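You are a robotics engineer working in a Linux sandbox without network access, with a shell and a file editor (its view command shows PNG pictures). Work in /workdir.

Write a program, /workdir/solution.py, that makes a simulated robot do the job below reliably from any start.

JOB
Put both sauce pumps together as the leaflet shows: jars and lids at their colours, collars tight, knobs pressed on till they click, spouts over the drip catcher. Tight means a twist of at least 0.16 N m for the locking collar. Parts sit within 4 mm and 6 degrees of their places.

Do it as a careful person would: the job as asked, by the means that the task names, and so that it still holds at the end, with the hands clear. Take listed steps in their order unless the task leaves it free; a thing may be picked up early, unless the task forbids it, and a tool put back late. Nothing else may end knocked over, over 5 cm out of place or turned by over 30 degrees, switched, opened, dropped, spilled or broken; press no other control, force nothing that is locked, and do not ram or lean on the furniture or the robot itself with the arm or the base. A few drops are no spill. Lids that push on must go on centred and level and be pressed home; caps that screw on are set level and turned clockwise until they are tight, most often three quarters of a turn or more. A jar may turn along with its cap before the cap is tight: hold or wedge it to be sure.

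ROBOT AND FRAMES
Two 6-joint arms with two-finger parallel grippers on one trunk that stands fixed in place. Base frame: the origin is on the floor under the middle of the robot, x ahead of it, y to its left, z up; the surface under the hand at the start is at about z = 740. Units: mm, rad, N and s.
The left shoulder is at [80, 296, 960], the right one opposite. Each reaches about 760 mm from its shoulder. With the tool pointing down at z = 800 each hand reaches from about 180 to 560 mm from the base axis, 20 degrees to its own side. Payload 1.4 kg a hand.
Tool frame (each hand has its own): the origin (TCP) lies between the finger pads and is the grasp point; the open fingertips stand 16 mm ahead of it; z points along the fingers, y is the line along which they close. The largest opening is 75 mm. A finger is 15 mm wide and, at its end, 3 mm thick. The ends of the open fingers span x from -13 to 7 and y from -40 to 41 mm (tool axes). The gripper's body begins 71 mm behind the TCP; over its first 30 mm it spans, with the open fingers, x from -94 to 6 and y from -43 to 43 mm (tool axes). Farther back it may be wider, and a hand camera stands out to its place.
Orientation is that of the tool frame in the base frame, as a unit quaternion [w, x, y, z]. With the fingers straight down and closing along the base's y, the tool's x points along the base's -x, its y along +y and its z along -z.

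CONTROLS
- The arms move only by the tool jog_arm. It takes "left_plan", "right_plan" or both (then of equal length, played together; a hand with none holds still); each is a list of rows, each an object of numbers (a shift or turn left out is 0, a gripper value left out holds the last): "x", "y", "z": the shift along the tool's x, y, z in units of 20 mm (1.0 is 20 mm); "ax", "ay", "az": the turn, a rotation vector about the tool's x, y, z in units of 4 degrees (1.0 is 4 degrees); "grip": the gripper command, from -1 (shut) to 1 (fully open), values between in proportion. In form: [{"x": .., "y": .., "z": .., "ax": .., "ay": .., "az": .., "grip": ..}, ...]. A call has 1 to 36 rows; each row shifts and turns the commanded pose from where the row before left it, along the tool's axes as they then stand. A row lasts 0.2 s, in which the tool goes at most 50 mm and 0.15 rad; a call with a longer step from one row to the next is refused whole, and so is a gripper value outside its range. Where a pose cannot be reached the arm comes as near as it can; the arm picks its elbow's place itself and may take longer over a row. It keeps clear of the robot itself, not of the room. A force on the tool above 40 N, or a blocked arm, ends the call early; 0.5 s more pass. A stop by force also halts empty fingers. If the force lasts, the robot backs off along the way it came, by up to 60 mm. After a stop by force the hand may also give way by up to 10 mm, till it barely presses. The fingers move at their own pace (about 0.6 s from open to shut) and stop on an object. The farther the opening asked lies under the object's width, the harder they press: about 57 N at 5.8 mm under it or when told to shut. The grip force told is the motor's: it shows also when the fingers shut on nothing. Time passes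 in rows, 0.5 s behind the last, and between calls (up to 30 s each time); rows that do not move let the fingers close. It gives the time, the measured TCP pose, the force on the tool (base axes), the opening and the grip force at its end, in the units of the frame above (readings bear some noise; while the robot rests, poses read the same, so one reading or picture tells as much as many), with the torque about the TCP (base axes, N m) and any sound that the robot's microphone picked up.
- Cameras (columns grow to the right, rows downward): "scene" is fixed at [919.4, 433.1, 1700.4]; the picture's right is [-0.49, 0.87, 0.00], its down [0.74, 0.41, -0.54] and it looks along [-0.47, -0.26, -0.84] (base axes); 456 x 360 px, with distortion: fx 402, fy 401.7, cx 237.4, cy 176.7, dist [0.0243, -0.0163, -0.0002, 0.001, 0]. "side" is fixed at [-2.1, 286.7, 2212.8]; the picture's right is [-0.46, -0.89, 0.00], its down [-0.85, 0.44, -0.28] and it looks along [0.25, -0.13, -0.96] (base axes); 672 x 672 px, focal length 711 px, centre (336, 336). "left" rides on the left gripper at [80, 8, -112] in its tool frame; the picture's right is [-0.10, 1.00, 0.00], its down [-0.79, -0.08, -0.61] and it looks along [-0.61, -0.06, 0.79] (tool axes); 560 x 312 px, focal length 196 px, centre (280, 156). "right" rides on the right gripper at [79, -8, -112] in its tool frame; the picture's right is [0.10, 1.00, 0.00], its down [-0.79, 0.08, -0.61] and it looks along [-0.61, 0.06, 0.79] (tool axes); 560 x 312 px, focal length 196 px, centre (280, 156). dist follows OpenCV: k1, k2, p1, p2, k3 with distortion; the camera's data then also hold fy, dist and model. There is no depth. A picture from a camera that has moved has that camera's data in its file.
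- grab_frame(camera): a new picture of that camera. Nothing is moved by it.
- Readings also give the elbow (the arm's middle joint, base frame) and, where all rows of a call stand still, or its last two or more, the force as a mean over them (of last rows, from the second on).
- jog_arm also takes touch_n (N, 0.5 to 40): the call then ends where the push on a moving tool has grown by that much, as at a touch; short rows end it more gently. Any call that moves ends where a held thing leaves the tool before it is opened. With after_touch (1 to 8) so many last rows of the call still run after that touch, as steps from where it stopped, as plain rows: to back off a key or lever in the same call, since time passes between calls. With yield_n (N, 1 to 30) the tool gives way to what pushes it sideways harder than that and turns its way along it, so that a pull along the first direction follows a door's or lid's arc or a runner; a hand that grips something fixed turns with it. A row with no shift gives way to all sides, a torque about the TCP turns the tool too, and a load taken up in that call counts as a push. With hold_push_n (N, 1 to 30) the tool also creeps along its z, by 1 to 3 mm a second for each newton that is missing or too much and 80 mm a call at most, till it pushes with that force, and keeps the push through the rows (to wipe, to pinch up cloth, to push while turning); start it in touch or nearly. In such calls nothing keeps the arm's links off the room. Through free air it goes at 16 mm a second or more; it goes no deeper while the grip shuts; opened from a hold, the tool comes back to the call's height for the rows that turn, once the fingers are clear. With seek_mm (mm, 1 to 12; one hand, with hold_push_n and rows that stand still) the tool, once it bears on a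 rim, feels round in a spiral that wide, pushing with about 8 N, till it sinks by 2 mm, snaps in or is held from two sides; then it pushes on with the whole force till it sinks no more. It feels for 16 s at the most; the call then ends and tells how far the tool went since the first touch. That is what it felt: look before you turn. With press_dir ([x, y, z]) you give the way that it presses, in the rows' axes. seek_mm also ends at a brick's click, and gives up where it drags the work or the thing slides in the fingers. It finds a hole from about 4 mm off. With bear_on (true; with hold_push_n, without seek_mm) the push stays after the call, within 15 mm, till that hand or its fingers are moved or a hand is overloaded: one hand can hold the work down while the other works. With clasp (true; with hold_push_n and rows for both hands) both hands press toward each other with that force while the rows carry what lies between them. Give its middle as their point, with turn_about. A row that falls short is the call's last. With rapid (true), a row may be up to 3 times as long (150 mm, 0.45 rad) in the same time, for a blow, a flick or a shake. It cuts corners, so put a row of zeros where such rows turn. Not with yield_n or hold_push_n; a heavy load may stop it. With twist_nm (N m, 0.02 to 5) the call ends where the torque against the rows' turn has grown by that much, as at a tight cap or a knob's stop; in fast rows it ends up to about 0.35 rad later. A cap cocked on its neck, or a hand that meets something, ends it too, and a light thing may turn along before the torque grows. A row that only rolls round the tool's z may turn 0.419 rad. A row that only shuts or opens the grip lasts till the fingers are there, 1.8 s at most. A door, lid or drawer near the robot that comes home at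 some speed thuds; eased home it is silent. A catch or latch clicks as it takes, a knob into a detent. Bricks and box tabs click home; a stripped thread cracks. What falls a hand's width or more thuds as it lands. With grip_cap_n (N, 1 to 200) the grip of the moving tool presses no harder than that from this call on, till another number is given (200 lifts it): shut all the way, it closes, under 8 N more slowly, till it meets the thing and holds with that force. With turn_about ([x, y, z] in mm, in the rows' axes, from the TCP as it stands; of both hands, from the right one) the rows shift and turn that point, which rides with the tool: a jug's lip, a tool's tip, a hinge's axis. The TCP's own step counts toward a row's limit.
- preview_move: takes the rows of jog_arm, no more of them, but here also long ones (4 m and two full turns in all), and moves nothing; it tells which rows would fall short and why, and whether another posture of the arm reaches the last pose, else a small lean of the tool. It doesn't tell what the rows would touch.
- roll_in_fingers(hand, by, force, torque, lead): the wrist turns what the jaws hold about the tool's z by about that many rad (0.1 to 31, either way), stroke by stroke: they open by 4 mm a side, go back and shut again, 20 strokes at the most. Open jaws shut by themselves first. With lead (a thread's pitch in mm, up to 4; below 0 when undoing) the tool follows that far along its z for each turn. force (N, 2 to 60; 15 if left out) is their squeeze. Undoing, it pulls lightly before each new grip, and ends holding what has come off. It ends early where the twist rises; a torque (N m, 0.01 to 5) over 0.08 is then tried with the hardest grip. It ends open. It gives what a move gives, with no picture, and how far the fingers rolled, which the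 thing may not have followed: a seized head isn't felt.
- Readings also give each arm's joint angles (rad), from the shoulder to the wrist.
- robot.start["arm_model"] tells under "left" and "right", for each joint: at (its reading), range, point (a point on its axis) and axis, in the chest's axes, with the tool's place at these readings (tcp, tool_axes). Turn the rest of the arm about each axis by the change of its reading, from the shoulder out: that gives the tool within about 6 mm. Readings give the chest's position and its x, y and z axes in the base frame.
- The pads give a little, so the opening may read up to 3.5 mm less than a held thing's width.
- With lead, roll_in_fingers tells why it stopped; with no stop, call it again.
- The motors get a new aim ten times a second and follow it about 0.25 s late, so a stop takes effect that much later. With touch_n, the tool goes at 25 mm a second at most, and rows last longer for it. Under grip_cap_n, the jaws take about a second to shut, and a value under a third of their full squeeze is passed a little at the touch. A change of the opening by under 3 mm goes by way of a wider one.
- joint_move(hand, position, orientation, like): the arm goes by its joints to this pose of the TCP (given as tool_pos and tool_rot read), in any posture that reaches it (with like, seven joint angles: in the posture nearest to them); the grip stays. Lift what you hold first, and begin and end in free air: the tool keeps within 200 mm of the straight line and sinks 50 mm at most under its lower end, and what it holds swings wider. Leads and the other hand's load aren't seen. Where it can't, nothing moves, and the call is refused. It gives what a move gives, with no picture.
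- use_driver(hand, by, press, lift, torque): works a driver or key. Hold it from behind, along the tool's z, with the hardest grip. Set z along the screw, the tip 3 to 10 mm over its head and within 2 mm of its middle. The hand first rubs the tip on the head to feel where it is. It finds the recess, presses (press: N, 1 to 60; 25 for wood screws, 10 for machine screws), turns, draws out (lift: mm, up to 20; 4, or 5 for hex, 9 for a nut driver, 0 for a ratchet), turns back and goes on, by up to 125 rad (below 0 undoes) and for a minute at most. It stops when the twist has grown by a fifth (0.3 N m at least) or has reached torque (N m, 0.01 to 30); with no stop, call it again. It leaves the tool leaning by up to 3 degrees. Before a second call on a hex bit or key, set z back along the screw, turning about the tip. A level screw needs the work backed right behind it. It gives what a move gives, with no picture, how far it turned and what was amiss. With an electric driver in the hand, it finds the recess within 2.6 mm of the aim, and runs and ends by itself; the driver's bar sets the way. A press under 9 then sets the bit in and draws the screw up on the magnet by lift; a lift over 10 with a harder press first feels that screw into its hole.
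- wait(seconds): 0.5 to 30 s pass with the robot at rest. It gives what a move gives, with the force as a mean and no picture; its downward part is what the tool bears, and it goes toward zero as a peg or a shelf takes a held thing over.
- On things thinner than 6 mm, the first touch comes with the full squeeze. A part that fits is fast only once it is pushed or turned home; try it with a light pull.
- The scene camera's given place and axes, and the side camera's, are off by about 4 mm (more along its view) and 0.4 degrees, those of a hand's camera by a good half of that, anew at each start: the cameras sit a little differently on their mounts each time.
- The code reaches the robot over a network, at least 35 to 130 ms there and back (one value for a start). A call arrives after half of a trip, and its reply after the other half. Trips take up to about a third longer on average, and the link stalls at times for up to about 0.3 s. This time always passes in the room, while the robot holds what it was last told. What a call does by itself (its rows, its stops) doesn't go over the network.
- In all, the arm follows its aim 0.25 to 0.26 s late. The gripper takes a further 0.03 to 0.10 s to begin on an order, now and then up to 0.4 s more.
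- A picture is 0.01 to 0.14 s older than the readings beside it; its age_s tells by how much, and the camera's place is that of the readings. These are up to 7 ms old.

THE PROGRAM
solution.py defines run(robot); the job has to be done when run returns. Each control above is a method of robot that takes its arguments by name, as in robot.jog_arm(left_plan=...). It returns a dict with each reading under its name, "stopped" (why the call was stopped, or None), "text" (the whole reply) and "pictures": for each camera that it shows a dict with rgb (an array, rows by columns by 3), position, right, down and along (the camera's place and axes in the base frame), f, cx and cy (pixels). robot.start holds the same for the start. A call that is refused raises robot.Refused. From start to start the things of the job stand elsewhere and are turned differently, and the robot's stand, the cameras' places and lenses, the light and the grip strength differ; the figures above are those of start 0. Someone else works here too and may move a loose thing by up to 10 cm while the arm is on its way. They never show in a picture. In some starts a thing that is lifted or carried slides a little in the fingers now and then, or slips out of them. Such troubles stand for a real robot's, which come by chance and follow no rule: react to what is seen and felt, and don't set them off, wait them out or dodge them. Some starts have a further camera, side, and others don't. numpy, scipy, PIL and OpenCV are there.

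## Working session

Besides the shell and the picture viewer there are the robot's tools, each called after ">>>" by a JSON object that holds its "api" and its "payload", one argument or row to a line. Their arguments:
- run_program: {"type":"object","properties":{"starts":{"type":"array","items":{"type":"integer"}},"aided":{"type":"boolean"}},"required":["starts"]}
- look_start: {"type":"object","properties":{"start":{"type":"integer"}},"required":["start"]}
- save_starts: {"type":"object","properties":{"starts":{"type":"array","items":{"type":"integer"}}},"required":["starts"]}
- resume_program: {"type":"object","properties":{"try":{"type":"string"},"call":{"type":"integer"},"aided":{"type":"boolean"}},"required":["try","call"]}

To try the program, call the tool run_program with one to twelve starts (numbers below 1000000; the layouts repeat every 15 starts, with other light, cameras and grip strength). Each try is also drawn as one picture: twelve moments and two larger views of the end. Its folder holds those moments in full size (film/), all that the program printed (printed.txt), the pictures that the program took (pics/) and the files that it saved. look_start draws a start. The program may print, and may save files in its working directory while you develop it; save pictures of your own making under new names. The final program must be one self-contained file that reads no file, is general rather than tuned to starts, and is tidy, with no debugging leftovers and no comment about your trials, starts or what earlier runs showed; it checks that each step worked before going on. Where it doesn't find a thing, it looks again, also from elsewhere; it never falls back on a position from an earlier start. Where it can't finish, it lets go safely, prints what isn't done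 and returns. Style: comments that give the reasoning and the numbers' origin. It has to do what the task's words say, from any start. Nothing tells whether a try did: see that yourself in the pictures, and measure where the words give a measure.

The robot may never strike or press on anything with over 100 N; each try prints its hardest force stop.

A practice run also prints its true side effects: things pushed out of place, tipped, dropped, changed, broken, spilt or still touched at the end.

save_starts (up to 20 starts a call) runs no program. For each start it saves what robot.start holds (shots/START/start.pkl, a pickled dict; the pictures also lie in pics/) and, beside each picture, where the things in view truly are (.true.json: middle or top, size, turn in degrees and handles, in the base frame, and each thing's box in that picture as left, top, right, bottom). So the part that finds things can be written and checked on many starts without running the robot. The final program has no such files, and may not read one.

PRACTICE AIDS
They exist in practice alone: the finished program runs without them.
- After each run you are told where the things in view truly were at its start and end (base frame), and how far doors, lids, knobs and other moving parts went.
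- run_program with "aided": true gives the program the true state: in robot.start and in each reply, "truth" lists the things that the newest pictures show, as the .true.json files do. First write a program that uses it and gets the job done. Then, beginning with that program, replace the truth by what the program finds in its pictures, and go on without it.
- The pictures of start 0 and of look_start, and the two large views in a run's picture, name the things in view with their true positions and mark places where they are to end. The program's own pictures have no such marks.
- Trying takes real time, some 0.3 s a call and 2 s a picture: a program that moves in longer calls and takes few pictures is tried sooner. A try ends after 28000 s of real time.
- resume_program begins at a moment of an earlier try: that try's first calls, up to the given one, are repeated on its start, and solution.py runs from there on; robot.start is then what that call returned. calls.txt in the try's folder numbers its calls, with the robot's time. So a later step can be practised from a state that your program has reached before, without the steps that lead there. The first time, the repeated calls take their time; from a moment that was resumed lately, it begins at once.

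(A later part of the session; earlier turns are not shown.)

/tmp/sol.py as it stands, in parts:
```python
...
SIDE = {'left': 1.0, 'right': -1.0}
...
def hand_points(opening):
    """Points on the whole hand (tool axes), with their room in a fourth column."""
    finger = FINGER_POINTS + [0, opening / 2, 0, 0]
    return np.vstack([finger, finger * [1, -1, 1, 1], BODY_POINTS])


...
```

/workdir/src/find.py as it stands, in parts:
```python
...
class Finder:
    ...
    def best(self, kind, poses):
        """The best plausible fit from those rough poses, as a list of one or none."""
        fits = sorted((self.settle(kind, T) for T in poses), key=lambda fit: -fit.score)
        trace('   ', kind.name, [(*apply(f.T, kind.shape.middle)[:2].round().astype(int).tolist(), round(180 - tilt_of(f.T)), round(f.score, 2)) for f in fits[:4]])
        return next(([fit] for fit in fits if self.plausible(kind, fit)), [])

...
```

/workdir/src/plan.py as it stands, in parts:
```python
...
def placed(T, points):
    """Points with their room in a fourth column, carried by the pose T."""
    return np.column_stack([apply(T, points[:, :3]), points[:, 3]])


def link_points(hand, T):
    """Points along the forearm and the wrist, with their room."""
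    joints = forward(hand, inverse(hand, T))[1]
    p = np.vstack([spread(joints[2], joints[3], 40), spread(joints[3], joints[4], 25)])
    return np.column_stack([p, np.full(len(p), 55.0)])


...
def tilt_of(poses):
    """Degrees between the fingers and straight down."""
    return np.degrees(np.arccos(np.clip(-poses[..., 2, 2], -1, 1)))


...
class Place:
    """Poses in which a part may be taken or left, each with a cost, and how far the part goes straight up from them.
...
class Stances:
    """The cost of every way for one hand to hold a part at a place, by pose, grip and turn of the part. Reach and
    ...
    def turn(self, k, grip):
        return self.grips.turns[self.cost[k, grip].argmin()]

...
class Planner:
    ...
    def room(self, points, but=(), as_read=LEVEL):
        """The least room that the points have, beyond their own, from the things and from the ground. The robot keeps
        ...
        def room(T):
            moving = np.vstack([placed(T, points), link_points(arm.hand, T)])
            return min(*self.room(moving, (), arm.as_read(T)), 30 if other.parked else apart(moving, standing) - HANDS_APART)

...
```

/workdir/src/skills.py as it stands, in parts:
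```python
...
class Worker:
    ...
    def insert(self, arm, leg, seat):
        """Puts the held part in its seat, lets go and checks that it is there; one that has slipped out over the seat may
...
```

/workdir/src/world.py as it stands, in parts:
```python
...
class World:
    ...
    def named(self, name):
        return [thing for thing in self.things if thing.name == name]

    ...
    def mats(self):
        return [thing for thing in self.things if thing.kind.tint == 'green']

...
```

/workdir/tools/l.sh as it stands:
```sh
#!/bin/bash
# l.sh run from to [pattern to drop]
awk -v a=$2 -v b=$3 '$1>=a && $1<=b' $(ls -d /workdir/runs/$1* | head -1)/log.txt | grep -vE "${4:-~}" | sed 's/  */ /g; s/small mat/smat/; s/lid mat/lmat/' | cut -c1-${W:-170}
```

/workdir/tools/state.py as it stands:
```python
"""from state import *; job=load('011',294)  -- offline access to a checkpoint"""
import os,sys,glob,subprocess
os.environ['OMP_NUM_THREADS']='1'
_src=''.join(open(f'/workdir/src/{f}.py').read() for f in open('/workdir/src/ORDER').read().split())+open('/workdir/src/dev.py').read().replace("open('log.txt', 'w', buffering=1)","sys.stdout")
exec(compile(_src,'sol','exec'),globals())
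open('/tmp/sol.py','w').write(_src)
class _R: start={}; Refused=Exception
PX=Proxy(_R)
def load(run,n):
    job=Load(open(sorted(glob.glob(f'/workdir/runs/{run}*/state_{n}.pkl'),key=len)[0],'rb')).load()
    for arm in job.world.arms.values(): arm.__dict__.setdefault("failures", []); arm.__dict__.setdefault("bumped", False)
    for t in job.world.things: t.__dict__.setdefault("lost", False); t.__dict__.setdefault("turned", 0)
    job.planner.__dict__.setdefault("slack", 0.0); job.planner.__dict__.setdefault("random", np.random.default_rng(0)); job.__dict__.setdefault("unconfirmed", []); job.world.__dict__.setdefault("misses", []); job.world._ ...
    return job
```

```bash
cd /workdir; for s in 31 34 38 39 37; do echo == $s; grep -E 'TROUB|FOUND|<<|END' runs/038_start$s/log.txt | grep -v "heard\|touch" | cut -c1-210 | grep -v "stopped': 'the twist" | head -30; done
```

```text
== 31
  40   58 FOUND in 18 missing [] loose redjar(494,528)t0 yellowjar(489,677)t0 redlid(423,344)t0 yellowlid(566,343)t0 stand(560,173)t0 catcher(380,506)t0 body(626,634)t6 body(676,499)t16 collar(365,-136)t1 colla
 255  443    << jog_arm {'stopped': 'stopped in row 4 (left hand): the held thing left the tool'}
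 255  443 TROUBLE the left arm was stopped: stopped in row 4 (left hand): the held thing left the tool; the commanded pose is now the measured one
 256  445 TROUBLE the body was dropped
 295  496 FOUND in 7 missing [] loose redlid(423,345)t0 yellowlid(566,344)t0 stand(414,167)t0 collar(366,-136)t1 collar(329,-203)t15 knob(476,-359)t0 knob(487,-175)t0 plunger(602,-8)t0 plunger(602,-77)t0 spout(
 553  914    << jog_arm {'stopped': 'stopped in row 26 (left hand): the torque grew by the amount asked'}
 639 1105    << jog_arm {'stopped': 'stopped in row 25 (left hand): the torque grew by the amount asked'}
 719 1246 TROUBLE the spout was lost from sight
 758 1299 FOUND in 13 missing [] loose stand(415,167)t0 spout(616,-330)t100 spout(480,-139)t94
 839 1438 END cpu 106 MB 387
== 34
  40   59 FOUND in 17 missing [] loose redjar(472,334)t0 yellowjar(513,508)t8 redlid(415,246)t0 yellowlid(558,247)t0 stand(517,51)t0 catcher(371,404)t2 body(697,568)t0 body(629,369)t0 collar(387,-257)t0 collar(
 346  520 TROUBLE no way was found to move the collar
 385  577 FOUND in 7 missing [] loose stand(400,82)t0 collar(528,-452)t0 knob(462,-257)t0 knob(436,-425)t0 spout(577,-267)t2 spout(638,-310)t98 collar(387,-257)t0
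 507  801    << jog_arm {'stopped': 'stopped in row 9 (left hand): the torque grew by the amount asked'}
 592  982    << jog_arm {'stopped': 'stopped in row 16 (left hand): the torque grew by the amount asked'}
 718 1167 TROUBLE the knob would not go in
 765 1244 TROUBLE the spout was lost from sight
 804 1299 FOUND in 11 missing [] loose stand(400,82)t0 spout(638,-310)t99 spout(458,-312)t92
 883 1432 END cpu 109 MB 500
== 38
  40   58 FOUND in 45 missing ['stand', 'body'] loose redjar(351,448)t0 yellowjar(327,600)t7 redlid(312,316)t0 yellowlid(453,336)t0 catcher(246,467)t0 collar(316,-401)t0 collar(244,-197)t2 knob(395,-226)t0 knob
  40   58 TROUBLE no stand is to be seen
  79  140 FOUND in 16 missing [] loose redjar(352,448)t0 yellowjar(327,599)t6 redlid(312,316)t0 yellowlid(454,336)t0 catcher(247,467)t0 collar(317,-401)t0 collar(244,-197)t2 knob(395,-227)t0 knob(398,-285)t0 pl
 471  803    << jog_arm {'stopped': 'stopped in row 3 (left hand): the torque grew by the amount asked'}
 549  976    << jog_arm {'stopped': 'stopped in row 6 (left hand): the torque grew by the amount asked'}
 686 1180 END cpu 120 MB 402
== 39
  40   55 FOUND in 22 missing [] loose redjar(410,380)t0 yellowjar(390,585)t4 redlid(365,279)t0 yellowlid(509,287)t0 stand(383,63)t0 catcher(317,412)t1 body(569,466)t1 body(705,379)t0 collar(346,-419)t0 collar(
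 429  669    << jog_arm {'stopped': 'stopped in row 13 (left hand): the torque grew by the amount asked'}
 512  843    << jog_arm {'stopped': 'stopped in row 15 (left hand): the torque grew by the amount asked'}
 530  863    << jog_arm {'stopped': 'stopped in row 2 (left hand): the torque grew by the amount asked'}
 682 1102 END cpu 109 MB 609
== 37
  40   55 FOUND in 19 missing [] loose redjar(376,384)t0 yellowjar(415,550)t0 redlid(313,261)t0 yellowlid(456,255)t0 stand(431,69)t0 catcher(246,413)t2 body(498,414)t0 body(589,358)t1 collar(322,-255)t0 collar(
  45   79 TROUBLE the stand was lost from sight
  83  127 FOUND in 9 missing [] loose redjar(377,383)t0 yellowjar(416,551)t1 redlid(313,261)t0 yellowlid(457,255)t0 catcher(247,413)t1 body(499,414)t0 body(589,358)t0 collar(323,-255)t0 collar(285,-330)t0 knob(
 255  373 TROUBLE the right hand does not get at the ball
 483  755    << jog_arm {'stopped': 'stopped in row 20 (left hand): the torque grew by the amount asked'}
 552  907    << jog_arm {'stopped': 'stopped in row 10 (left hand): the torque grew by the amount asked'}
 659 1034 TROUBLE the spout was not passed over: the spout was lost from sight
 750 1163 END cpu 90 MB 387
```

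```bash
cd /workdir; for s in 33 35 43; do echo == $s; grep -E 'LEG|TROUB|FOUND|END' runs/038_start$s/log.txt | cut -c1-250 | tail -32; done
```

```text
== 33
 455  668 LEG collar [329.5 -79.  748.1] left True False 0.30 39.60
 533  837 LEG collar [ 292.3 -314.   746.7] right False False 2.10 39.60
 549  859 LEG collar [330.2 -78.6 748.1] left True False 0.60 39.60
 613 1009 LEG knob [ 409.1 -202.9  748. ] left True False 1.40 30.40
 633 1032 LEG knob [ 481.2 -309.7  747.5] right True False 0.80 30.40
 720 1159 TROUBLE the knob would not go in
 721 1162 TROUBLE the right arm was stopped: stopped in row 10 (right hand): the held thing left the tool; the commanded pose is now the measured one
 722 1164 TROUBLE the knob was dropped
 762 1215 FOUND in 23 missing ['knob'] loose stand(385,102)t0 spout(575,-275)t92 spout(489,-173)t97
 762 1215 TROUBLE no knob is to be seen
 801 1287 FOUND in 25 missing [] loose stand(385,102)t0 spout(577,-274)t92 spout(489,-173)t96 knob(427,-142)t65
 801 1287 LEG knob [ 426.2 -152.3  756. ] right True False 2.50 30.40
 805 1320 TROUBLE the knob was lost from sight
 842 1372 FOUND in 10 missing [] loose stand(385,102)t0 spout(575,-275)t92 spout(489,-173)t96 knob(541,-127)t0
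 842 1372 LEG knob [ 541.  -126.5  747.9] right True False 1.70 30.40
 853 1395 TROUBLE the knob was lost from sight
 890 1444 FOUND in 23 missing ['knob'] loose stand(385,102)t0 spout(577,-274)t89 spout(489,-172)t93
 890 1444 TROUBLE no knob is to be seen
 925 1514 FOUND in 22 missing [] loose stand(385,101)t0 spout(575,-276)t90 spout(490,-173)t97 knob(427,-143)t65
 925 1514 LEG knob [ 426.9 -153.1  756.1] right True False 3.20 30.40
 929 1545 TROUBLE the knob was lost from sight
 968 1597 FOUND in 24 missing [] loose stand(385,102)t0 spout(576,-275)t91 spout(490,-173)t100 knob(426,-131)t0
 968 1597 LEG knob [ 425.9 -131.3  748.1] right True False 0.60 30.40
 972 1624 TROUBLE the knob was lost from sight
1009 1672 FOUND in 25 missing [] loose stand(385,102)t0 spout(577,-274)t90 spout(490,-173)t99 knob(425,-141)t65
1009 1672 LEG knob [ 424.7 -151.3  756.2] right True False 3.30 30.40
1013 1706 TROUBLE the knob was lost from sight
1052 1758 FOUND in 22 missing [] loose stand(385,101)t0 spout(576,-275)t92 spout(490,-173)t100 knob(426,-142)t65
1052 1758 LEG knob [ 425.7 -151.7  755.9] right True False 3.30 30.40
1056 1790 TROUBLE the knob was lost from sight
1095 1841 FOUND in 18 missing ['knob'] loose stand(385,98)t0 spout(576,-276)t92 spout(491,-173)t99
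1096 1860 END cpu 303 MB 386
== 35
 143  212 LEG body [643.6 508.  745. ] left True False 3.60 19.00
 168  246 LEG red lid [400.2 258.5 760. ] left True False 1.20 56
 190  273 LEG yellow lid [543.3 255.  759.7] left True False 1.40 56
 211  300 LEG ball [548.9 -39.9 746.5] right True False 1.70 13.80
 234  333 LEG ball [ 552.8 -135.6  754.7] right True False 0.80 13.80
 252  362 LEG spring [420.5 -93.4 770.3] left True False 0.60 20.20
 276  405 LEG spring [ 571.7 -246.1  770.1] right True False 1.20 20.20
 330  537 TROUBLE the spring would not go in
 336  546 LEG spring [ 387.8 -184.   770.4] right True False 1.10 20.20
 365  593 LEG plunger [604.9 -95.2 747.4] right True False 2.40 9.80
 390  623 LEG plunger [ 606.3 -165.   747.6] right True False 1.10 9.80
 422  673 LEG collar [ 349.2 -254.   748. ] right False False 2.60 39.60
 438  692 LEG collar [358.7 -34.7 740.1] left True False 0.60 39.60
 515  858 TROUBLE no way was found to move the collar
 553  909 FOUND in 7 missing [] loose stand(424,105)t0 knob(606,-436)t0 knob(497,-256)t0 spout(610,-222)t97 spout(545,-335)t85 collar(405,-352)t2
 553  909 TROUBLE no way was found to move the collar
 592  966 FOUND in 7 missing [] loose stand(424,104)t0 knob(607,-436)t0 knob(498,-256)t0 spout(611,-222)t97 spout(546,-337)t92 collar(405,-351)t1
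 592  966 TROUBLE no way was found to move the collar
 629 1022 FOUND in 11 missing [] loose stand(424,104)t0 knob(606,-436)t0 knob(497,-256)t0 spout(610,-222)t98 spout(544,-335)t88 collar(405,-351)t2
 629 1022 TROUBLE no way was found to move the collar
 666 1080 FOUND in 12 missing [] loose stand(424,105)t0 knob(606,-435)t1 knob(498,-256)t0 spout(610,-222)t98 spout(545,-335)t90 collar(406,-352)t1
 666 1080 TROUBLE no way was found to move the collar
 701 1140 FOUND in 15 missing [] loose stand(424,104)t0 knob(606,-435)t1 knob(498,-256)t0 spout(610,-222)t98 spout(545,-335)t88 collar(749,-495)t90
 701 1140 TROUBLE no way was found to move the collar
 740 1205 FOUND in 20 missing [] loose stand(424,107)t0 knob(606,-435)t1 knob(498,-256)t1 spout(611,-222)t98 spout(545,-335)t93 collar(405,-352)t2
 740 1205 TROUBLE no way was found to move the collar
 779 1275 FOUND in 14 missing [] loose stand(425,104)t0 knob(606,-435)t1 knob(498,-256)t1 spout(610,-222)t97 spout(545,-335)t95 collar(753,-491)t90
 779 1275 TROUBLE no way was found to move the collar
 816 1338 FOUND in 20 missing [] loose stand(424,104)t0 knob(606,-435)t1 knob(498,-256)t1 spout(610,-222)t98 spout(545,-334)t86 collar(405,-351)t1
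 816 1338 TROUBLE no way was found to move the collar
 851 1403 FOUND in 17 missing [] loose stand(424,104)t0 knob(606,-436)t1 knob(497,-256)t1 spout(609,-222)t98 spout(545,-335)t92 collar(405,-351)t1
 852 1422 END cpu 219 MB 387
== 43
  40   57 FOUND in 22 missing [] loose redjar(325,422)t0 yellowjar(285,639)t0 redlid(267,297)t0 yellowlid(410,297)t0 stand(293,120)t0 catcher(178,491)t8 body(481,440)t1 body(602,554)t0 collar(177,-264)t15 collar(202,-198)t1 knob(352,-378)t0 knob(349,
  40   57 LEG catcher [177.1 491.3 749.8] left True False 0.70 2.00
  61  115 LEG red jar [324.9 422.1 748.5] left True False 0.00 53.40
  82  142 LEG yellow jar [284.5 639.4 741.1] left True False 1.20 53.40
 106  177 LEG body [480.8 439.4 747.3] left True False 0.20 29.60
 113  192 TROUBLE the left arm was stopped: stopped in row 4 (left hand): the held thing left the tool; the commanded pose is now the measured one
 114  194 TROUBLE the body was dropped
 153  245 FOUND in 7 missing [] loose redlid(268,298)t0 yellowlid(411,297)t0 stand(294,120)t0 body(605,556)t1 collar(176,-264)t15 collar(202,-197)t1 knob(352,-378)t0 knob(350,-228)t0 plunger(449,-53)t0 plunger(449,-123)t0 spout(503,-186)t97 spout(480
 153  245 LEG body [480.9 431.8 746.7] left True False 0.20 29.60
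 176  285 LEG body [604.3 555.9 737.5] left True False 2.70 29.60
 198  322 LEG red lid [267.9 297.6 760.1] left True False 1.10 56
 220  351 LEG yellow lid [410.7 297.4 759.1] left True False 0.90 56
 240  376 TROUBLE no way was found to move the ball
 278  455 FOUND in 6 missing [] loose stand(293,120)t1 collar(177,-264)t15 collar(202,-198)t1 knob(352,-378)t0 knob(349,-228)t0 plunger(448,-53)t0 plunger(448,-123)t0 spout(503,-186)t98 spout(482,-319)t101 spring(495,162)t0 spring(218,-381)t0 ball(26
 278  455 TROUBLE no way was found to move the ball
 315  534 FOUND in 6 missing [] loose stand(293,120)t0 collar(177,-264)t15 collar(202,-198)t2 knob(352,-378)t0 knob(349,-228)t0 plunger(448,-52)t0 plunger(448,-123)t0 spout(502,-186)t98 spout(481,-317)t99 spring(495,162)t0 spring(218,-380)t0 ball(263
 315  534 TROUBLE no way was found to move the ball
 352  611 FOUND in 8 missing [] loose stand(293,120)t0 collar(177,-264)t15 collar(201,-198)t10 knob(352,-378)t0 knob(349,-228)t0 plunger(448,-53)t0 plunger(448,-123)t0 spout(481,-317)t99 spring(495,162)t0 spring(218,-382)t0 ball(263,-58)t0 spout(502,
 352  611 TROUBLE no way was found to move the ball
 387  688 FOUND in 6 missing [] loose stand(293,120)t0 collar(177,-264)t15 collar(201,-198)t1 knob(351,-379)t1 knob(349,-228)t1 plunger(448,-53)t0 plunger(448,-123)t0 spout(480,-317)t99 spring(495,161)t1 spring(217,-381)t1 ball(263,-59)t0 spout(503,-
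 387  688 TROUBLE no way was found to move the ball
 426  766 FOUND in 8 missing [] loose stand(293,120)t0 collar(177,-264)t15 collar(201,-198)t1 knob(352,-379)t1 knob(349,-228)t1 plunger(448,-53)t0 plunger(448,-123)t0 spout(482,-318)t101 spring(495,161)t1 spring(218,-381)t1 ball(263,-59)t0 spout(502,
 426  766 TROUBLE no way was found to move the ball
 463  844 FOUND in 6 missing [] loose stand(294,120)t0 collar(176,-264)t15 collar(201,-198)t1 knob(352,-379)t1 knob(349,-228)t1 plunger(448,-53)t0 plunger(448,-123)t0 spout(479,-317)t99 spring(495,162)t1 spring(218,-382)t1 ball(263,-58)t0 spout(503,-
 463  844 TROUBLE no way was found to move the ball
 498  919 FOUND in 8 missing [] loose stand(293,120)t0 collar(177,-264)t16 collar(201,-199)t1 knob(352,-378)t1 knob(350,-229)t1 plunger(448,-53)t0 plunger(449,-123)t0 spout(481,-317)t98 spring(495,161)t1 spring(218,-382)t1 ball(263,-59)t0 spout(503,-
 498  919 TROUBLE no way was found to move the ball
 535  993 FOUND in 7 missing [] loose stand(293,120)t0 collar(177,-264)t15 collar(201,-198)t1 knob(352,-378)t1 knob(349,-228)t1 plunger(448,-53)t0 plunger(448,-123)t0 spout(480,-317)t98 spring(495,161)t1 spring(218,-381)t1 ball(263,-59)t0 spout(503,-
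 536 1002 END cpu 643 MB 393
```

```bash
cd /workdir; W=170 bash tools/l.sh 038_start33 613 723 | cut -c1-170 | grep -v '   fit' | head -130
```

```text
 613 1009 MARK 15 cpu 76
 613 1009 LEG knob [ 409.1 -202.9 748. ] left True False 1.40 30.40
 616 1012 fit smat:0.55/288/s2.8 knob:0.59/103/s0.7
 616 1012 change [-1. -0.2 0.4][ 0. -0. -0.]
 617 1014 at [-1.2 -1.2 -1.5]
 618 1014 fit smat:0.58/204/s2.9 knob:0.39/99/s0.9
 618 1014 seen [-1.5 -0.3 -1.9]
 619 1016 settled [-0.6 -0.9 0.6]
 620 1017 width 29.30 30.40 51.80
 622 1018 fit smat:0.61/203/s1.8 knob:0.49/68/s1.1
 622 1018 in hand [-0.8 -0.1 -0.2][0.1 1.6 0.1]
 624 1022 fit lmat:0.00/0! stand:0.74/39/s1.6 body:0.86/51/s0.9 red jar:0.00/0! red lid:0.83/112/s2.0 plunger:0.62/56/s0.7 collar:0.44/139/s1.1 knob:0.61/68/s1.9
 626 1024 fit lmat:0.00/0! stand:0.75/107/s2.3 body:0.83/53/s1.2 red jar:0.73/10/s0.4! red lid:0.79/151/s0.5 plunger:0.72/37/s0.3 collar:0.47/131/s0.9 knob:0.56/68/s0.9
 628 1026 over [-0.6 0.1 2.2]
 629 1028 sank 2 [ 1.2 -1.1 0.1] [ 1.9 -1.3 2.5]
 630 1029 << jog_arm {'heard': 'snap'}
 630 1029 sank -4 [ 2.4 -2.9 4.8] [2.5 0.1 5.1]
 633 1032 HEARD {'snap'}
 633 1032 MARK 16 cpu 77
 633 1032 LEG knob [ 481.2 -309.7 747.5] right True False 0.80 30.40
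 637 1040 fit smat:0.67/345/s1.9 knob:0.52/103/s1.4
 637 1040 change [-0.4 -0.3 -1. ][-2.5 -2.1 1.2]
 638 1043 at [-2.2 -0.7 -0.9]
 639 1043 fit smat:0.60/254/s0.7 knob:0.38/101/s0.8!
 639 1043 seen [-2.1 -0.3 -1.1]
 641 1045 settled [-0.7 -0.3 -0. ]
 642 1046 width 30.20 30.40 52.20
 644 1048 fit smat:0.64/323/s1.3 knob:0.29/74/s0.7!
 645 1048 fit smat:0.64/323/s0.5 knob:0.60/72/s1.9
 645 1048 in hand [-1.2 0.6 4.3][ 8. -0.3 -3.5]
 647 1052 fit smat:0.68/122/s3.3 stand:0.64/257/s2.2 body:0.77/54/s0.7 yellow jar:0.73/12/s0.9! yellow lid:0.70/158/s1.4 plunger:0.68/48/s1.1 collar:0.71/122/s1.2 knob:0.
 649 1054 fit smat:0.69/113/s0.9 stand:0.64/233/s1.2 body:0.85/53/s0.2 yellow jar:0.69/18/s0.9! yellow lid:0.70/152/s0.5 plunger:0.66/53/s0.2 collar:0.73/122/s0.7 knob:0.
 652 1058 over [-1.2 0.6 4.8]
 653 1060 sank 2 [-0.7 -0.5 4.8] [2.3 0.9 0. ]
 654 1061 sank -4 [ 0.5 -0. 9.1] [4.5 6.2 2.8]
 655 1069 circled [ 2.9 -1.6 10.8] [-1.4 -1.9 0.8]
 656 1076 << jog_arm {'heard': 'snap'}
 656 1076 circled [-2.1 -4.2 9. ] [-1. -1.1 0.8]
 659 1079 fit smat:0.73/134/s0.4 stand:0.63/293/s0.8 body:0.76/56/s1.8 yellow jar:0.72/19/s0.4! yellow lid:0.70/172/s2.8 plunger:0.78/30/s0.5 collar:0.71/121/s1.1 knob:0.
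 662 1083 over [-5.7 -4.1 3. ]
 663 1084 sank 2 [-4.8 -4.7 2.9] [0.6 3.7 2.8]
 664 1086 sank -4 [-4.4 -3.6 8.7] [1.6 2.5 6. ]
 665 1094 circled [-2.4 -1.6 8.9] [-0.1 -0.5 1.1]
 666 1101 circled [ 0.7 -2.6 9.1] [0.2 0. 0.3]
 669 1104 fit smat:0.68/112/s1.7 stand:0.63/245/s0.5 body:0.80/53/s0.5 yellow jar:0.77/17/s0.5! yellow lid:0.72/175/s2.1 plunger:0.80/33/s0.2 collar:0.72/115/s0.5 knob:0.
 669 1104 over [ 0.3 -0.1 2. ]
 670 1106 sank 2 [-0.1 0.6 2. ] [3.7 3.4 1.5]
 671 1107 sank -4 [-0.3 0.2 7.4] [2.2 2.6 2.7]
 672 1108 press [ 0.1 -0.1 0.7] [2.7 3.4 2.6] set()
 673 1109 press [0.5 0. 0.4] [2.5 3.8 4.7] set()
 674 1110 press [0.6 0.1 0.3] [2.4 3.5 4.7] set()
 675 1111 press [ 1.2 0.4 -0.1] [2.6 4.5 6.1] set()
 676 1112 press [ 1.5 0.4 -0.3] [1.8 2.5 6.1] set()
 677 1113 press [ 1.5 0.4 -0.4] [1.7 1.8 6.9] set()
 678 1114 press [ 1.5 0.9 -0.6] [1.3 2.4 8.2] set()
 679 1115 press [ 2.3 0.5 -0.6] [0.4 1.7 6.1] set()
 680 1116 press [ 2.4 0.7 -0.7] [1. 2.1 7.9] set()
 681 1116 press [ 2.4 1. -1.1] [0. 1.9 8.8] set()
 685 1120 fit smat:0.69/87/s0.3 stand:0.63/227/s0.7 body:0.84/52/s1.6 yellow jar:0.56/27/s1.0 yellow lid:0.69/143/s3.1 plunger:0.65/52/s0.7 collar:0.71/124/s0.5 knob:0.59
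 687 1123 over [ 0.8 -0.1 2.8]
 688 1124 sank 2 [0.1 0.3 4.4] [2.8 3.2 0.5]
 689 1126 sank -4 [-0.1 1.6 6.5] [3.1 3.8 6.2]
 690 1127 press [ 0.6 -0.2 -0.1] [1.7 2.6 5.6] set()
 691 1128 press [ 0.5 0.4 -0.3] [1.1 1.5 6.5] set()
 692 1129 press [ 0.5 0.7 -0.5] [1. 1.4 7.6] set()
 693 1130 press [ 0.6 1.4 -0.7] [1. 2.6 8.7] set()
 694 1131 press [ 1.1 1.3 -0.9] [1. 1.8 8.8] set()
 695 1132 press [ 0.5 2.1 -1.1] [1.2 0.2 9.5] set()
 696 1133 press [ 1.9 1.1 -1.3] [-2.2 -1.9 8.7] set()
 697 1134 press [ 1.8 1.1 -1.3] [0.6 0.6 9.1] set()
 698 1134 press [ 1.6 1.3 -1.6] [-0.3 0.1 11.1] set()
 699 1136 press [ 2. 1. -1.8] [ 0.2 0.7 10.6] set()
 703 1140 fit smat:0.63/64/s0.6 stand:0.66/204/s0.9 body:0.78/45/s1.9 yellow jar:0.69/10/s0.3! yellow lid:0.71/124/s2.3 plunger:0.62/56/s0.6 collar:0.71/118/s0.6 knob:0.5
 706 1143 over [5.9 4.5 7.3]
 707 1145 sank 2 [6.2 4.9 3.9] [3.1 2.7 2.8]
 708 1147 sank -4 [5.5 4.7 6.8] [2.2 1.5 2.5]
 709 1148 press [ 0.1 -0.1 -1.2] [2.6 3.1 4.7] set()
 710 1149 press [ 0.1 0.1 -1.4] [4.4 4. 7.2] set()
 711 1150 press [ 0. 0. -1.6] [3.5 3.3 6.8] set()
 712 1150 press [ 0.1 0.2 -1.7] [2.7 1.8 7.7] set()
 713 1152 press [ 0.2 0.3 -1.9] [2.6 2.3 8. ] set()
 714 1152 press [ 0.1 0.2 -2.2] [ 0.8 -0.8 7.1] set()
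 715 1153 press [ 0.3 0.4 -2.3] [2.3 2. 8.9] set()
 716 1154 press [ 0.7 0.8 -2.5] [1.3 1.4 9.7] set()
 717 1155 press [ 0.8 0.7 -2.7] [ 1.5 -0.2 9.6] set()
 718 1156 press [ 1. 1.8 -3.2] [ 1. 0.9 11.1] set()
 720 1159 TROUBLE the knob would not go in
 720 1159 MARK 16 cpu 79
 721 1162 << jog_arm {'stopped': 'stopped in row 10 (right hand): the held thing left the tool', 'heard': 'thud'}
 721 1162 TROUBLE the right arm was stopped: stopped in row 10 (right hand): the held thing left the tool; the commanded pose is now the measured one
 721 1162 MARK 16 cpu 80
 722 1164 TROUBLE the knob was dropped
 722 1164 MARK 16 cpu 80
```

```bash
cd /workdir/tools; cat dbg.py; ls ../runs/038_start35/state* | tail -12; ls ../runs/038_start43/state* | head -30
```

```text
from state import *
import sys
job=load(sys.argv[1],int(sys.argv[2])); w=job.world; P=job.planner
name,colour,parent=job.to_do()[0]
for t in w.things:
    if not t.parent and t.name not in FIXED: print(t.name, apply(t.T,t.shape.middle), 'z-axis', t.T[:3,2].round(2).tolist(), 'x', t.T[:3,0].round(2).tolist()) if t.name==name or len(sys.argv)>3 else None
seat=seat_for(name,parent,w.red_side*(1 if colour=='red' else -1))
part=min([t for t in w.named(name) if not t.parent],key=lambda t:np.linalg.norm((t.T-parent.T@seat.local)[:2,3]))
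start,goal=Place([part.T],part.rise),seat.place()
print('goal',goal.poses[0][:3,3],'rise',part.rise)
for hand in SIDE:
    a,b=Stances(P,hand,part,start,True),Stances(P,hand,part,goal,False)
    print(hand,'grips',len(a.grips.tools),'reach first',np.isfinite(a.best).sum(),'last',np.isfinite(b.best).sum(),'both',np.isfinite(a.best+b.best).sum(), 'with room',len(a.best_grips(60,True)),len(b.best_grips(60,True)))
t=time.time(); leg=P.leg(part,start,goal); print(leg and (leg.hand,leg.final,bool(leg.onward),leg.cost,leg.goal[:3,3]),time.time()-t)
../runs/038_start35/state_553.pkl
../runs/038_start35/state_56.pkl
../runs/038_start35/state_592.pkl
../runs/038_start35/state_629.pkl
../runs/038_start35/state_666.pkl
../runs/038_start35/state_701.pkl
../runs/038_start35/state_74.pkl
../runs/038_start35/state_740.pkl
../runs/038_start35/state_779.pkl
../runs/038_start35/state_816.pkl
../runs/038_start35/state_851.pkl
../runs/038_start35/state_96.pkl
../runs/038_start43/state_106.pkl
../runs/038_start43/state_113.pkl
../runs/038_start43/state_114.pkl
../runs/038_start43/state_153.pkl
../runs/038_start43/state_176.pkl
../runs/038_start43/state_198.pkl
../runs/038_start43/state_220.pkl
../runs/038_start43/state_240.pkl
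../runs/038_start43/state_278.pkl
../runs/038_start43/state_315.pkl
../runs/038_start43/state_352.pkl
../runs/038_start43/state_387.pkl
../runs/038_start43/state_40.pkl
../runs/038_start43/state_426.pkl
../runs/038_start43/state_463.pkl
../runs/038_start43/state_498.pkl
../runs/038_start43/state_535.pkl
../runs/038_start43/state_61.pkl
../runs/038_start43/state_82.pkl
```

```bash
cd /workdir; for f in runs/0[23]*/log.txt; do awk -v f=$f '/LEG/{p=$4" "$5} /<<.*(snap|click)/{print p}' $f; done | awk '{print $1}' | sort | uniq -c; W=150 bash tools/l.sh 038_start34 612 745 | grep -v 'press' | cut -c1-200 | head -90
```

```text
     32 knob
      1 right
 613 1009 fit smat:0.54/244/s1.3 knob:0.63/68/s1.2
 613 1009 in hand [-1.6 0. 1.7][-0.3 2.2 0.1]
 615 1014 fit smat:0.59/132/s0.7 stand:0.74/131/s2.0 body:0.89/50/s0.7 red jar:0.40/72/s1.8 red lid:0.54/227/s0.9 plunger:0.69/51/s1.0 collar:0.59/116
 617 1016 fit smat:0.57/143/s1.7 stand:0.60/86/s1.1 body:0.89/47/s0.3 red jar:0.48/52/s0.5 red lid:0.53/222/s1.1 plunger:0.75/33/s0.5 collar:0.61/111/
 617 1016 over [-0.6 -0.3 2.9]
 618 1018 sank 2 [ 0.8 -0.2 0.8] [0.7 0.4 1. ]
 619 1019 sank -4 [2.4 2.7 6.5] [4.2 4.5 3.1]
 620 1020 << jog_arm {'heard': 'snap'}
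 623 1024 HEARD {'snap'}
 623 1024 MARK 16 cpu 74
 623 1024 LEG knob [ 435.9 -424.6 740.5] right True False 0.30 30.40
 626 1029 fit smat:0.63/93/s0.7 knob:0.64/104/s0.3
 626 1029 change [ 0. -0.3 -0.1][-0. -0. 0.]
 627 1032 at [-1.2 -1.4 -0.6]
 628 1032 fit smat:0.74/65/s0.7 knob:0.58/102/s0.9
 628 1032 seen [-0.9 -1.8 -0.7]
 630 1034 settled [-0.7 -0.6 -0.8]
 631 1036 width 29.40 30.40 59.40
 633 1037 fit smat:0.73/69/s1.1 knob:0.52/67/s2.0
 633 1037 in hand [-0.4 -0. 1.5][ 0. -3.5 -0.2]
 635 1043 fit smat:0.54/433/s0.8 stand:0.65/251/s2.1 body:0.87/52/s1.1 yellow jar:0.33/28/s1.3 yellow lid:0.69/209/s2.2 plunger:0.56/50/s1.1 collar:0.
 637 1044 fit smat:0.56/428/s1.0 stand:0.64/267/s0.7 body:0.90/49/s0.1 yellow jar:0.50/19/s0.6! yellow lid:0.71/231/s1.6 plunger:0.68/41/s1.0 collar:0
 638 1046 over [-0.5 -0. 2.5]
 639 1048 sank 2 [1.4 2. 0.9] [0.8 0.9 4. ]
 640 1049 sank -4 [2.9 3.2 6.4] [1. 1.4 5.8]
 654 1064 fit smat:0.54/428/s1.3 stand:0.62/243/s0.9 body:0.85/50/s1.3 yellow jar:0.49/20/s0.6! yellow lid:0.75/230/s2.0 plunger:0.76/36/s1.0 collar:0
 657 1068 over [ 0.4 -0.2 3.3]
 658 1070 sank 2 [1. 1.2 2.6] [2.9 2.7 0.7]
 659 1071 sank -4 [2.9 2.6 6.3] [2.1 1.6 6.1]
 673 1086 fit smat:0.55/426/s1.0 stand:0.65/248/s0.7 body:0.86/49/s0.6 yellow jar:0.74/84/s3.9 yellow lid:0.73/229/s1.6 plunger:0.78/36/s0.9 collar:0.
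 676 1090 over [-0.4 0.7 5.3]
 677 1092 sank 2 [8.6 3.8 9.8] [1.7 3.2 6.4]
 678 1100 circled [ 4.2 -0.7 7. ] [-0.6 -1.4 -0.7]
 679 1108 circled [4. 1.2 4.9] [-0.3 -0.8 -0.9]
 680 1110 sank -4 [3.3 3.2 6.4] [-3. -3. 1.4]
 694 1124 fit smat:0.57/406/s0.7 stand:0.70/169/s2.0 body:0.89/49/s0.2 yellow jar:0.49/66/s0.9 yellow lid:0.71/206/s1.9 plunger:0.55/50/s0.4 collar:0.
 695 1126 over [ 0.1 -0.7 1.5]
 696 1128 sank 2 [0.9 0.1 2.4] [-0.1 0.2 0.6]
 697 1129 sank -4 [1.6 2.4 6.2] [0.8 0.3 4. ]
 711 1144 fit smat:0.56/419/s0.4 stand:0.65/247/s1.6 body:0.91/48/s0.1 yellow jar:0.62/62/s0.9 yellow lid:0.70/203/s2.2 plunger:0.78/31/s0.3 collar:0.
 714 1148 over [-0.3 -0.9 2.1]
 715 1150 sank 2 [ 4.2 3.9 10.2] [1.8 2.4 7.2]
 716 1158 circled [ 3.2 1.1 10.5] [-0.3 -0.8 0.5]
 717 1165 circled [2.3 1.5 7.9] [ 0.1 -1.1 -1.1]
 718 1167 TROUBLE the knob would not go in
 718 1167 MARK 16 cpu 77
 721 1175 down [-0. 0.5 2.8]
 724 1178 fit smat:0.58/147/s1.4 knob:0.62/104/s2.0
 724 1178 LEG knob [ 390.4 -345.4 748.1] right True False 0.30 30.40
 727 1185 fit smat:0.59/336/s1.2 knob:0.70/103/s0.4
 727 1185 change [-0.6 0.1 0.2][-0. 0. 0.]
 728 1188 at [ 1.2 1.3 -0.2]
 729 1188 fit smat:0.56/225/s1.4 knob:0.61/102/s1.2
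 729 1188 seen [ 1.3 0.8 -0.3]
 730 1189 settled [-1.1 0.3 -0.3]
 731 1191 width 28.90 30.40 59.00
 733 1192 fit smat:0.57/289/s1.4 knob:0.61/66/s1.3
 733 1192 in hand [-0.6 -0. 0.6][-0.2 1.4 0.2]
 735 1197 fit smat:0.00/0! stand:0.59/256/s1.5 body:0.89/33/s1.2 yellow jar:0.50/105/s2.0 yellow lid:0.59/231/s3.7 plunger:0.57/49/s3.4 collar:0.55/10
 737 1198 fit smat:0.00/0! stand:0.63/265/s1.2 body:0.83/43/s0.3 yellow jar:0.55/18/s0.7! yellow lid:0.63/217/s0.8 plunger:0.71/30/s0.5 collar:0.60/11
 740 1203 over [-0.7 0.4 4.1]
 741 1204 sank 2 [0.7 1.4 0.8] [-2.4 -1.9 -0.1]
 742 1206 << jog_arm {'heard': 'snap'}
 742 1206 sank -4 [0.5 2. 6. ] [0. 1.1 4.4]
 745 1210 HEARD {'snap'}
 745 1210 MARK 17 cpu 79
 745 1210 LEG spout [ 609.4 -267.6 747.4] right False False 1.30 11.80
```

```bash
cd /workdir/tools; python3 dbg.py 038_start35 553; python3 dbg.py 038_start43 278; python3 dbg.py 038_start34 346;  python3 dbg.py 038_start34 385
```

```text
collar [ 405.  -351.8  758.3] z-axis [0.01, -0.03, 1.0] x [1.0, 0.0, -0.01]
goal [472.6  49.9 848.4] rise 22.0
left grips 264 reach first 0 last 0 both 0 with room 0 0
right grips 264 reach first 60 last 0 both 0 with room 60 0
None 1.6902854442596436
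ball [263.4 -58.5 755.2] z-axis [-0.0, -0.0, 1.0] x [1.0, -0.0, 0.0]
ball [171.2 -30.9 747.7] z-axis [-0.0, -0.0, 1.0] x [1.0, -0.0, 0.0]
goal [262.7 183.9 872.6] rise 22.0
left grips 6 reach first 6 last 6 both 6 with room 0 6
right grips 6 reach first 6 last 6 both 6 with room 0 6
None 83.98327422142029
collar [ 387.4 -256.8  758.1] z-axis [-0.0, -0.0, 1.0] x [1.0, -0.0, 0.0]
collar [ 529.6 -452.1  749.3] z-axis [0.0, -0.0, 1.0] x [1.0, 0.0, -0.0]
goal [459.5  34.2 847.1] rise 22.0
left grips 264 reach first 4 last 0 both 0 with room 4 0
right grips 264 reach first 56 last 0 both 0 with room 56 0
None 3.5216009616851807
collar [ 528.5 -452.2  749. ] z-axis [0.0, -0.0, 1.0] x [1.0, 0.0, -0.0]
collar [ 386.8 -257.4  758.2] z-axis [0.0, -0.0, 1.0] x [1.0, 0.0, -0.0]
goal [459.4  38.1 848. ] rise 22.0
left grips 264 reach first 4 last 4 both 0 with room 4 4
right grips 264 reach first 56 last 0 both 0 with room 56 0
('right', False, False, np.float64(3.529652739613539), array([ 390. , -102.3,  748. ])) 0.6409087181091309
```

```bash
cd /workdir; for s in 31 33 34 35 37 38 39 43; do echo == $s; grep -E ' (drawn|stand \[)' runs/038_start$s/log.txt | cut -c1-150; done; grep -E 'drawn| stand \[' runs/03[0-2]*/log.txt | cut -c1-150; W=150 bash tools/l.sh 038_start35 40 58 | cut -c1-220
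```

```text
== 31
  85  141 drawn [10.2  4.1 -0.1] [ 7.2 -0.6 -8.6]
  89  145 stand [-4.3 13.5  0.7][-0.  -0.1  2.2]
== 33
 101  158 drawn [32.2  0.3  1.4] [ 7.4 -0.8 -8. ]
 105  162 stand [-4.4 35.9  1. ][ 0.1 -0.1  4. ]
== 34
  52   96 drawn [ 4.6 -0.3  2.7] [ 8.8 -3.  -6. ]
  56  100 stand [-5.2  0.1  1.2][0.1 0.2 3.3]
== 35
  52   91 drawn [18.8  0.2  1.2] [ 8.2 -1.4 -7.5]
  56   94 stand [-2.1 24.1  1. ][ 0.2 -0.1  0.2]
== 37
  92  148 drawn [22.3 -0.8  0.5] [ 8.1 -0.3 -4.7]
  96  152 stand [-1.3 25.9  0.6][ 0.1 -0.2  2.2]
== 38
  88  170 drawn [38.3 -0.3  1.2] [11.   0.3 -2.6]
  92  174 stand [-1.  42.9  0.9][0.2 0.1 1.9]
== 39
  48   88 drawn [ 12.8 -11.5   3.2] [ 4.5 -8.4 -2.7]
  52   92 stand [14.8 14.5  0.3][ 0.2 -0.1 -1.3]
== 43
runs/030_start0/log.txt:  79  140 drawn [27.7  2.4  0.3] [ 7.7  0.7 -9.5]
runs/030_start0/log.txt:  83  143 stand [-2.1 31.7  1.1][ 0.1 -0.2  3.3]
runs/030_start1/log.txt:  87  150 drawn [19.3  4.1 -0.4] [ 8.1  0.8 -8.2]
runs/030_start1/log.txt:  91  154 stand [-3.9 23.8  1.2][ 0.  -0.1  2.7]
runs/030_start2/log.txt:  82  145 drawn [14.   5.9  1. ] [ 8.8  2.4 -4.4]
runs/030_start2/log.txt:  86  149 stand [-5.9 16.8  4.7][ 1.4 -0.1  1.6]
runs/030_start4/log.txt:  52  104 drawn [3.6 0.8 3.4] [ 8.5 -3.3 -7.6]
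runs/030_start4/log.txt:  56  107 stand [-4.3 -1.3  1.6][0.1 0.1 3. ]
runs/030_start7/log.txt:  52  103 drawn [28.3  0.6  0.4] [ 9.5 -1.1 -9.2]
runs/030_start7/log.txt:  56  107 stand [-3.5 31.1  1.4][0.3 0.1 3. ]
runs/030_start8/log.txt:  49  103 drawn [38.8  0.1  0.9] [ 6.8  1.4 -5.8]
runs/030_start8/log.txt:  53  108 stand [-0.1 43.4  0.8][ 0.2 -0.   2.1]
runs/030_start9/log.txt:  48   98 drawn [ 15.1 -10.5   4. ] [ 4.7 -7.6 -2.7]
runs/030_start9/log.txt:  52  102 stand [14.5 17.4  0.1][ 0.3  0.  -2. ]
runs/032_start16/log.txt:  80  129 drawn [12.9  2.1 -0. ] [ 8.7 -1.3 -8.2]
runs/032_start16/log.txt:  84  132 stand [-1. 16.  1.][-0.1 -0.1  2. ]
runs/032_start17/log.txt:  85  140 drawn [13.6  4.8  0.6] [ 8.2  2.5 -3.9]
runs/032_start17/log.txt:  89  143 stand [-5.6 16.8  0.6][ 0.3 -0.1  1.4]
runs/032_start18/log.txt:  96  157 drawn [35.8 -1.3  1. ] [ 9.5 -0.8 -4.9]
runs/032_start18/log.txt: 100  161 stand [-3.1 37.3  1.3][ 0.3 -0.   4. ]
runs/032_start20/log.txt:  52   94 drawn [17.1  0.7  2.3] [  9.8  -3.7 -10.4]
runs/032_start20/log.txt:  56   98 stand [-2.6 20.7  1.3][ 0.3 -0.   0.5]
runs/032_start21/log.txt:  52  100 drawn [26.4 -2.4  0.2] [ 8.4  0.7 -0.9]
runs/032_start21/log.txt:  56  104 stand [-0.  29.1  0.9][0.  0.  0.7]
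runs/032_start22/log.txt:  52   92 drawn [30.4  1.2  0.4] [10.   0.6 -8.4]
runs/032_start22/log.txt:  56   96 stand [-3.7 34.1  1.4][ 0.4 -0.   2.8]
runs/032_start24/log.txt:  49   89 drawn [ 14.1 -11.4   3. ] [ 5.  -7.7 -3.5]
runs/032_start24/log.txt:  53   93 stand [15.3 15.   0.8][ 0.  -0.  -1.5]
 40 55 FOUND in 18 missing [] loose redjar(460,383)t0 yellowjar(500,530)t6 redlid(400,259)t0 yellowlid(543,255)t0 stand(502,83)t0 catcher(361,418)t0 b
 40 55 MARK 0 cpu 26
 44 78 fit lmat:0.59/136/s2.1 stand:0.73/448/s0.5
 44 78 change [ 0.9 -0.6 -0.3][ 0. -0. 0.1]
 45 81 at [ 1.4 0.8 -0.3]
 46 81 fit lmat:0.48/73/s2.7 stand:0.69/446/s1.4
 46 81 seen [ 1.5 -0.7 -0.6]
 50 86 settled [1. 0.1 1.2]
 52 91 drawn [18.8 0.2 1.2] [ 8.2 -1.4 -7.5]
 56 94 fit lmat:0.39/106/s1.1 stand:0.67/441/s0.9
 56 94 stand [-2.1 24.1 1. ][ 0.2 -0.1 0.2]
 56 94 MARK 0 cpu 27
 56 94 LEG catcher [360.8 418.3 747.6] left True False 0.90 2.00
```

View /workdir/runs/038_start43/film.png

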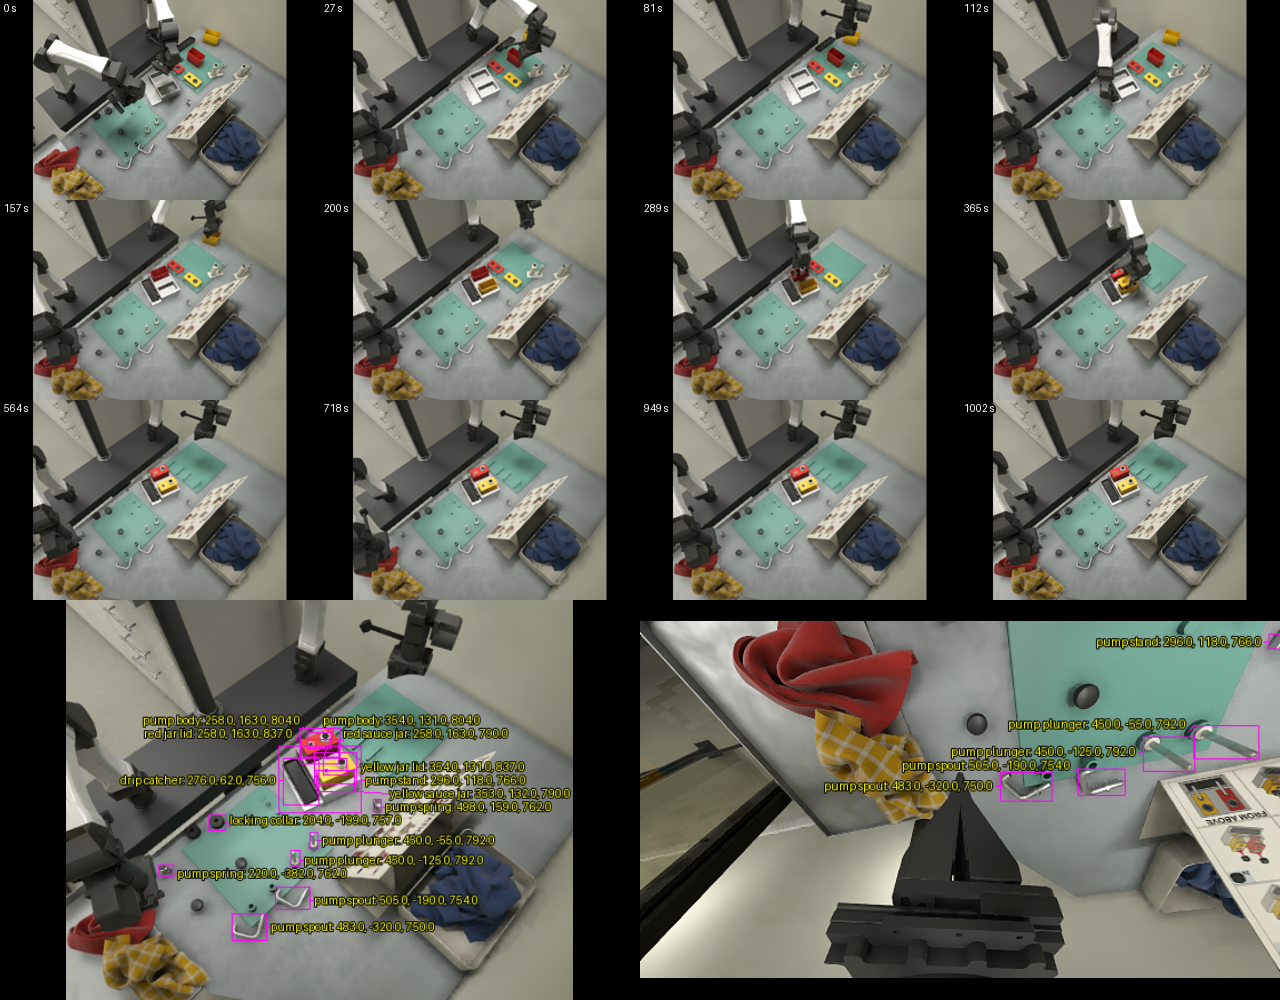

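```bash
cd /workdir/tools; cat > /tmp/n4.py <<'EOF'
import sys; sys.path.insert(0,'/workdir/tools')
from state import *
J=load('038_start43',278); P=J.planner; P.slack=0
for t in J.world.things: print(t.name,t.T[:3,3],t.lost, end='; ')
print()
for t in J.world.named('ball'):
  for hand in SIDE:
    a=Stances(P,hand,t,Place([t.T],t.rise),True)
    print(t.T[:3,3],hand,np.isfinite(a.cost[0]).sum(1))
    for g in (0,5):
        T=t.T@a.turn(0,g)@a.grips.tools[g]
        pts=placed(T,hand_points(a.grips.widths[g]+9))
        print(g,round(a.best[0,g],1),'tilt',round(tilt_of(T)),T[:3,3].round(1),np.round(P.room(pts,[t]),1), np.round(P.room(link_points(hand,T),[t]),1))
print([m.T for m in J.world.mats()])
EOF
python3 /tmp/n4.py
```

```text
small mat [ 342.4 -169.   739.6] False; lid mat [342.2 402.9 739.2] False; leaflet [602.3 133.5 879.5] False; red jar [254.7 164.8 750.1] False; yellow jar [349.6 133.3 747.5] False; red lid [255.6 164.7 833.3] False; yellow lid [352.  132.4 832.6] False; stand [292.4 120.2 739.5] False; catcher [271.1  64.2 746.3] False; body [350.  131.6 751.4] False; collar [ 179.2 -263.9  746. ] False; collar [ 201.7 -197.8  749.3] False; knob [ 351.6 -378.2  740.1] False; knob [ 349.  -228.2  748.1] False; plunger [448.2 -52.8 747.3] False; plunger [ 448.2 -122.7  747.4] False; spout [ 522.1 -144.1  750.3] False; spout [ 490.1 -274.3  753.7] False; spring [494.9 161.5 761.7] False; spring [ 217.7 -381.4  762.1] False; ball [263.4 -58.5 755.2] False; body [255.3 164.  752.3] False; ball [171.2 -30.9 747.7] True; 
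[263.4 -58.5 755.2] left [ 90 176 114 185 113 185]
0 0.0 tilt 0 [261.4 -58.5 764.2] [ 5.9 -1. ] [ 30.  139.9]
5 0.0 tilt 0 [266.4 -58.5 767.5] [10.6  2.3] [ 30.  143.2]
[263.4 -58.5 755.2] right [ 99 210 144 209 144 209]
0 0.0 tilt 0 [261.4 -58.5 764.2] [ 5.9 -1. ] [ 30.  139.9]
5 0.0 tilt 0 [266.4 -58.5 767.5] [10.6  2.3] [ 30.  143.2]
[171.2 -30.9 747.7] left [159 218 136 201 160 217]
0 0.0 tilt 0 [173.2 -30.5 756.7] [-60.9  -0.5] [ 30.  140.3]
5 0.0 tilt 0 [168.2 -31.4 760. ] [-63.8   2.8] [ 30.  143.6]
[171.2 -30.9 747.7] right [175 232 154 209 176 235]
0 0.0 tilt 0 [171.5 -32.8 756.7] [-45.3  -0.5] [ 30.  140.3]
5 0.0 tilt 0 [170.7 -27.9 760. ] [-44.6   2.8] [ 30.  143.6]
[array([[  -0. ,    1. ,    0. ,  342.4],
       [  -1. ,   -0. ,   -0. , -169. ],
       [  -0. ,   -0. ,    1. ,  739.6],
       [   0. ,    0. ,    0. ,    1. ]]), array([[ -0. ,   1. ,  -0. , 342.2],
       [ -1. ,  -0. ,   0. , 402.9],
       [  0. ,   0. ,   1. , 739.2],
       [  0. ,   0. ,   0. ,   1. ]])]
```

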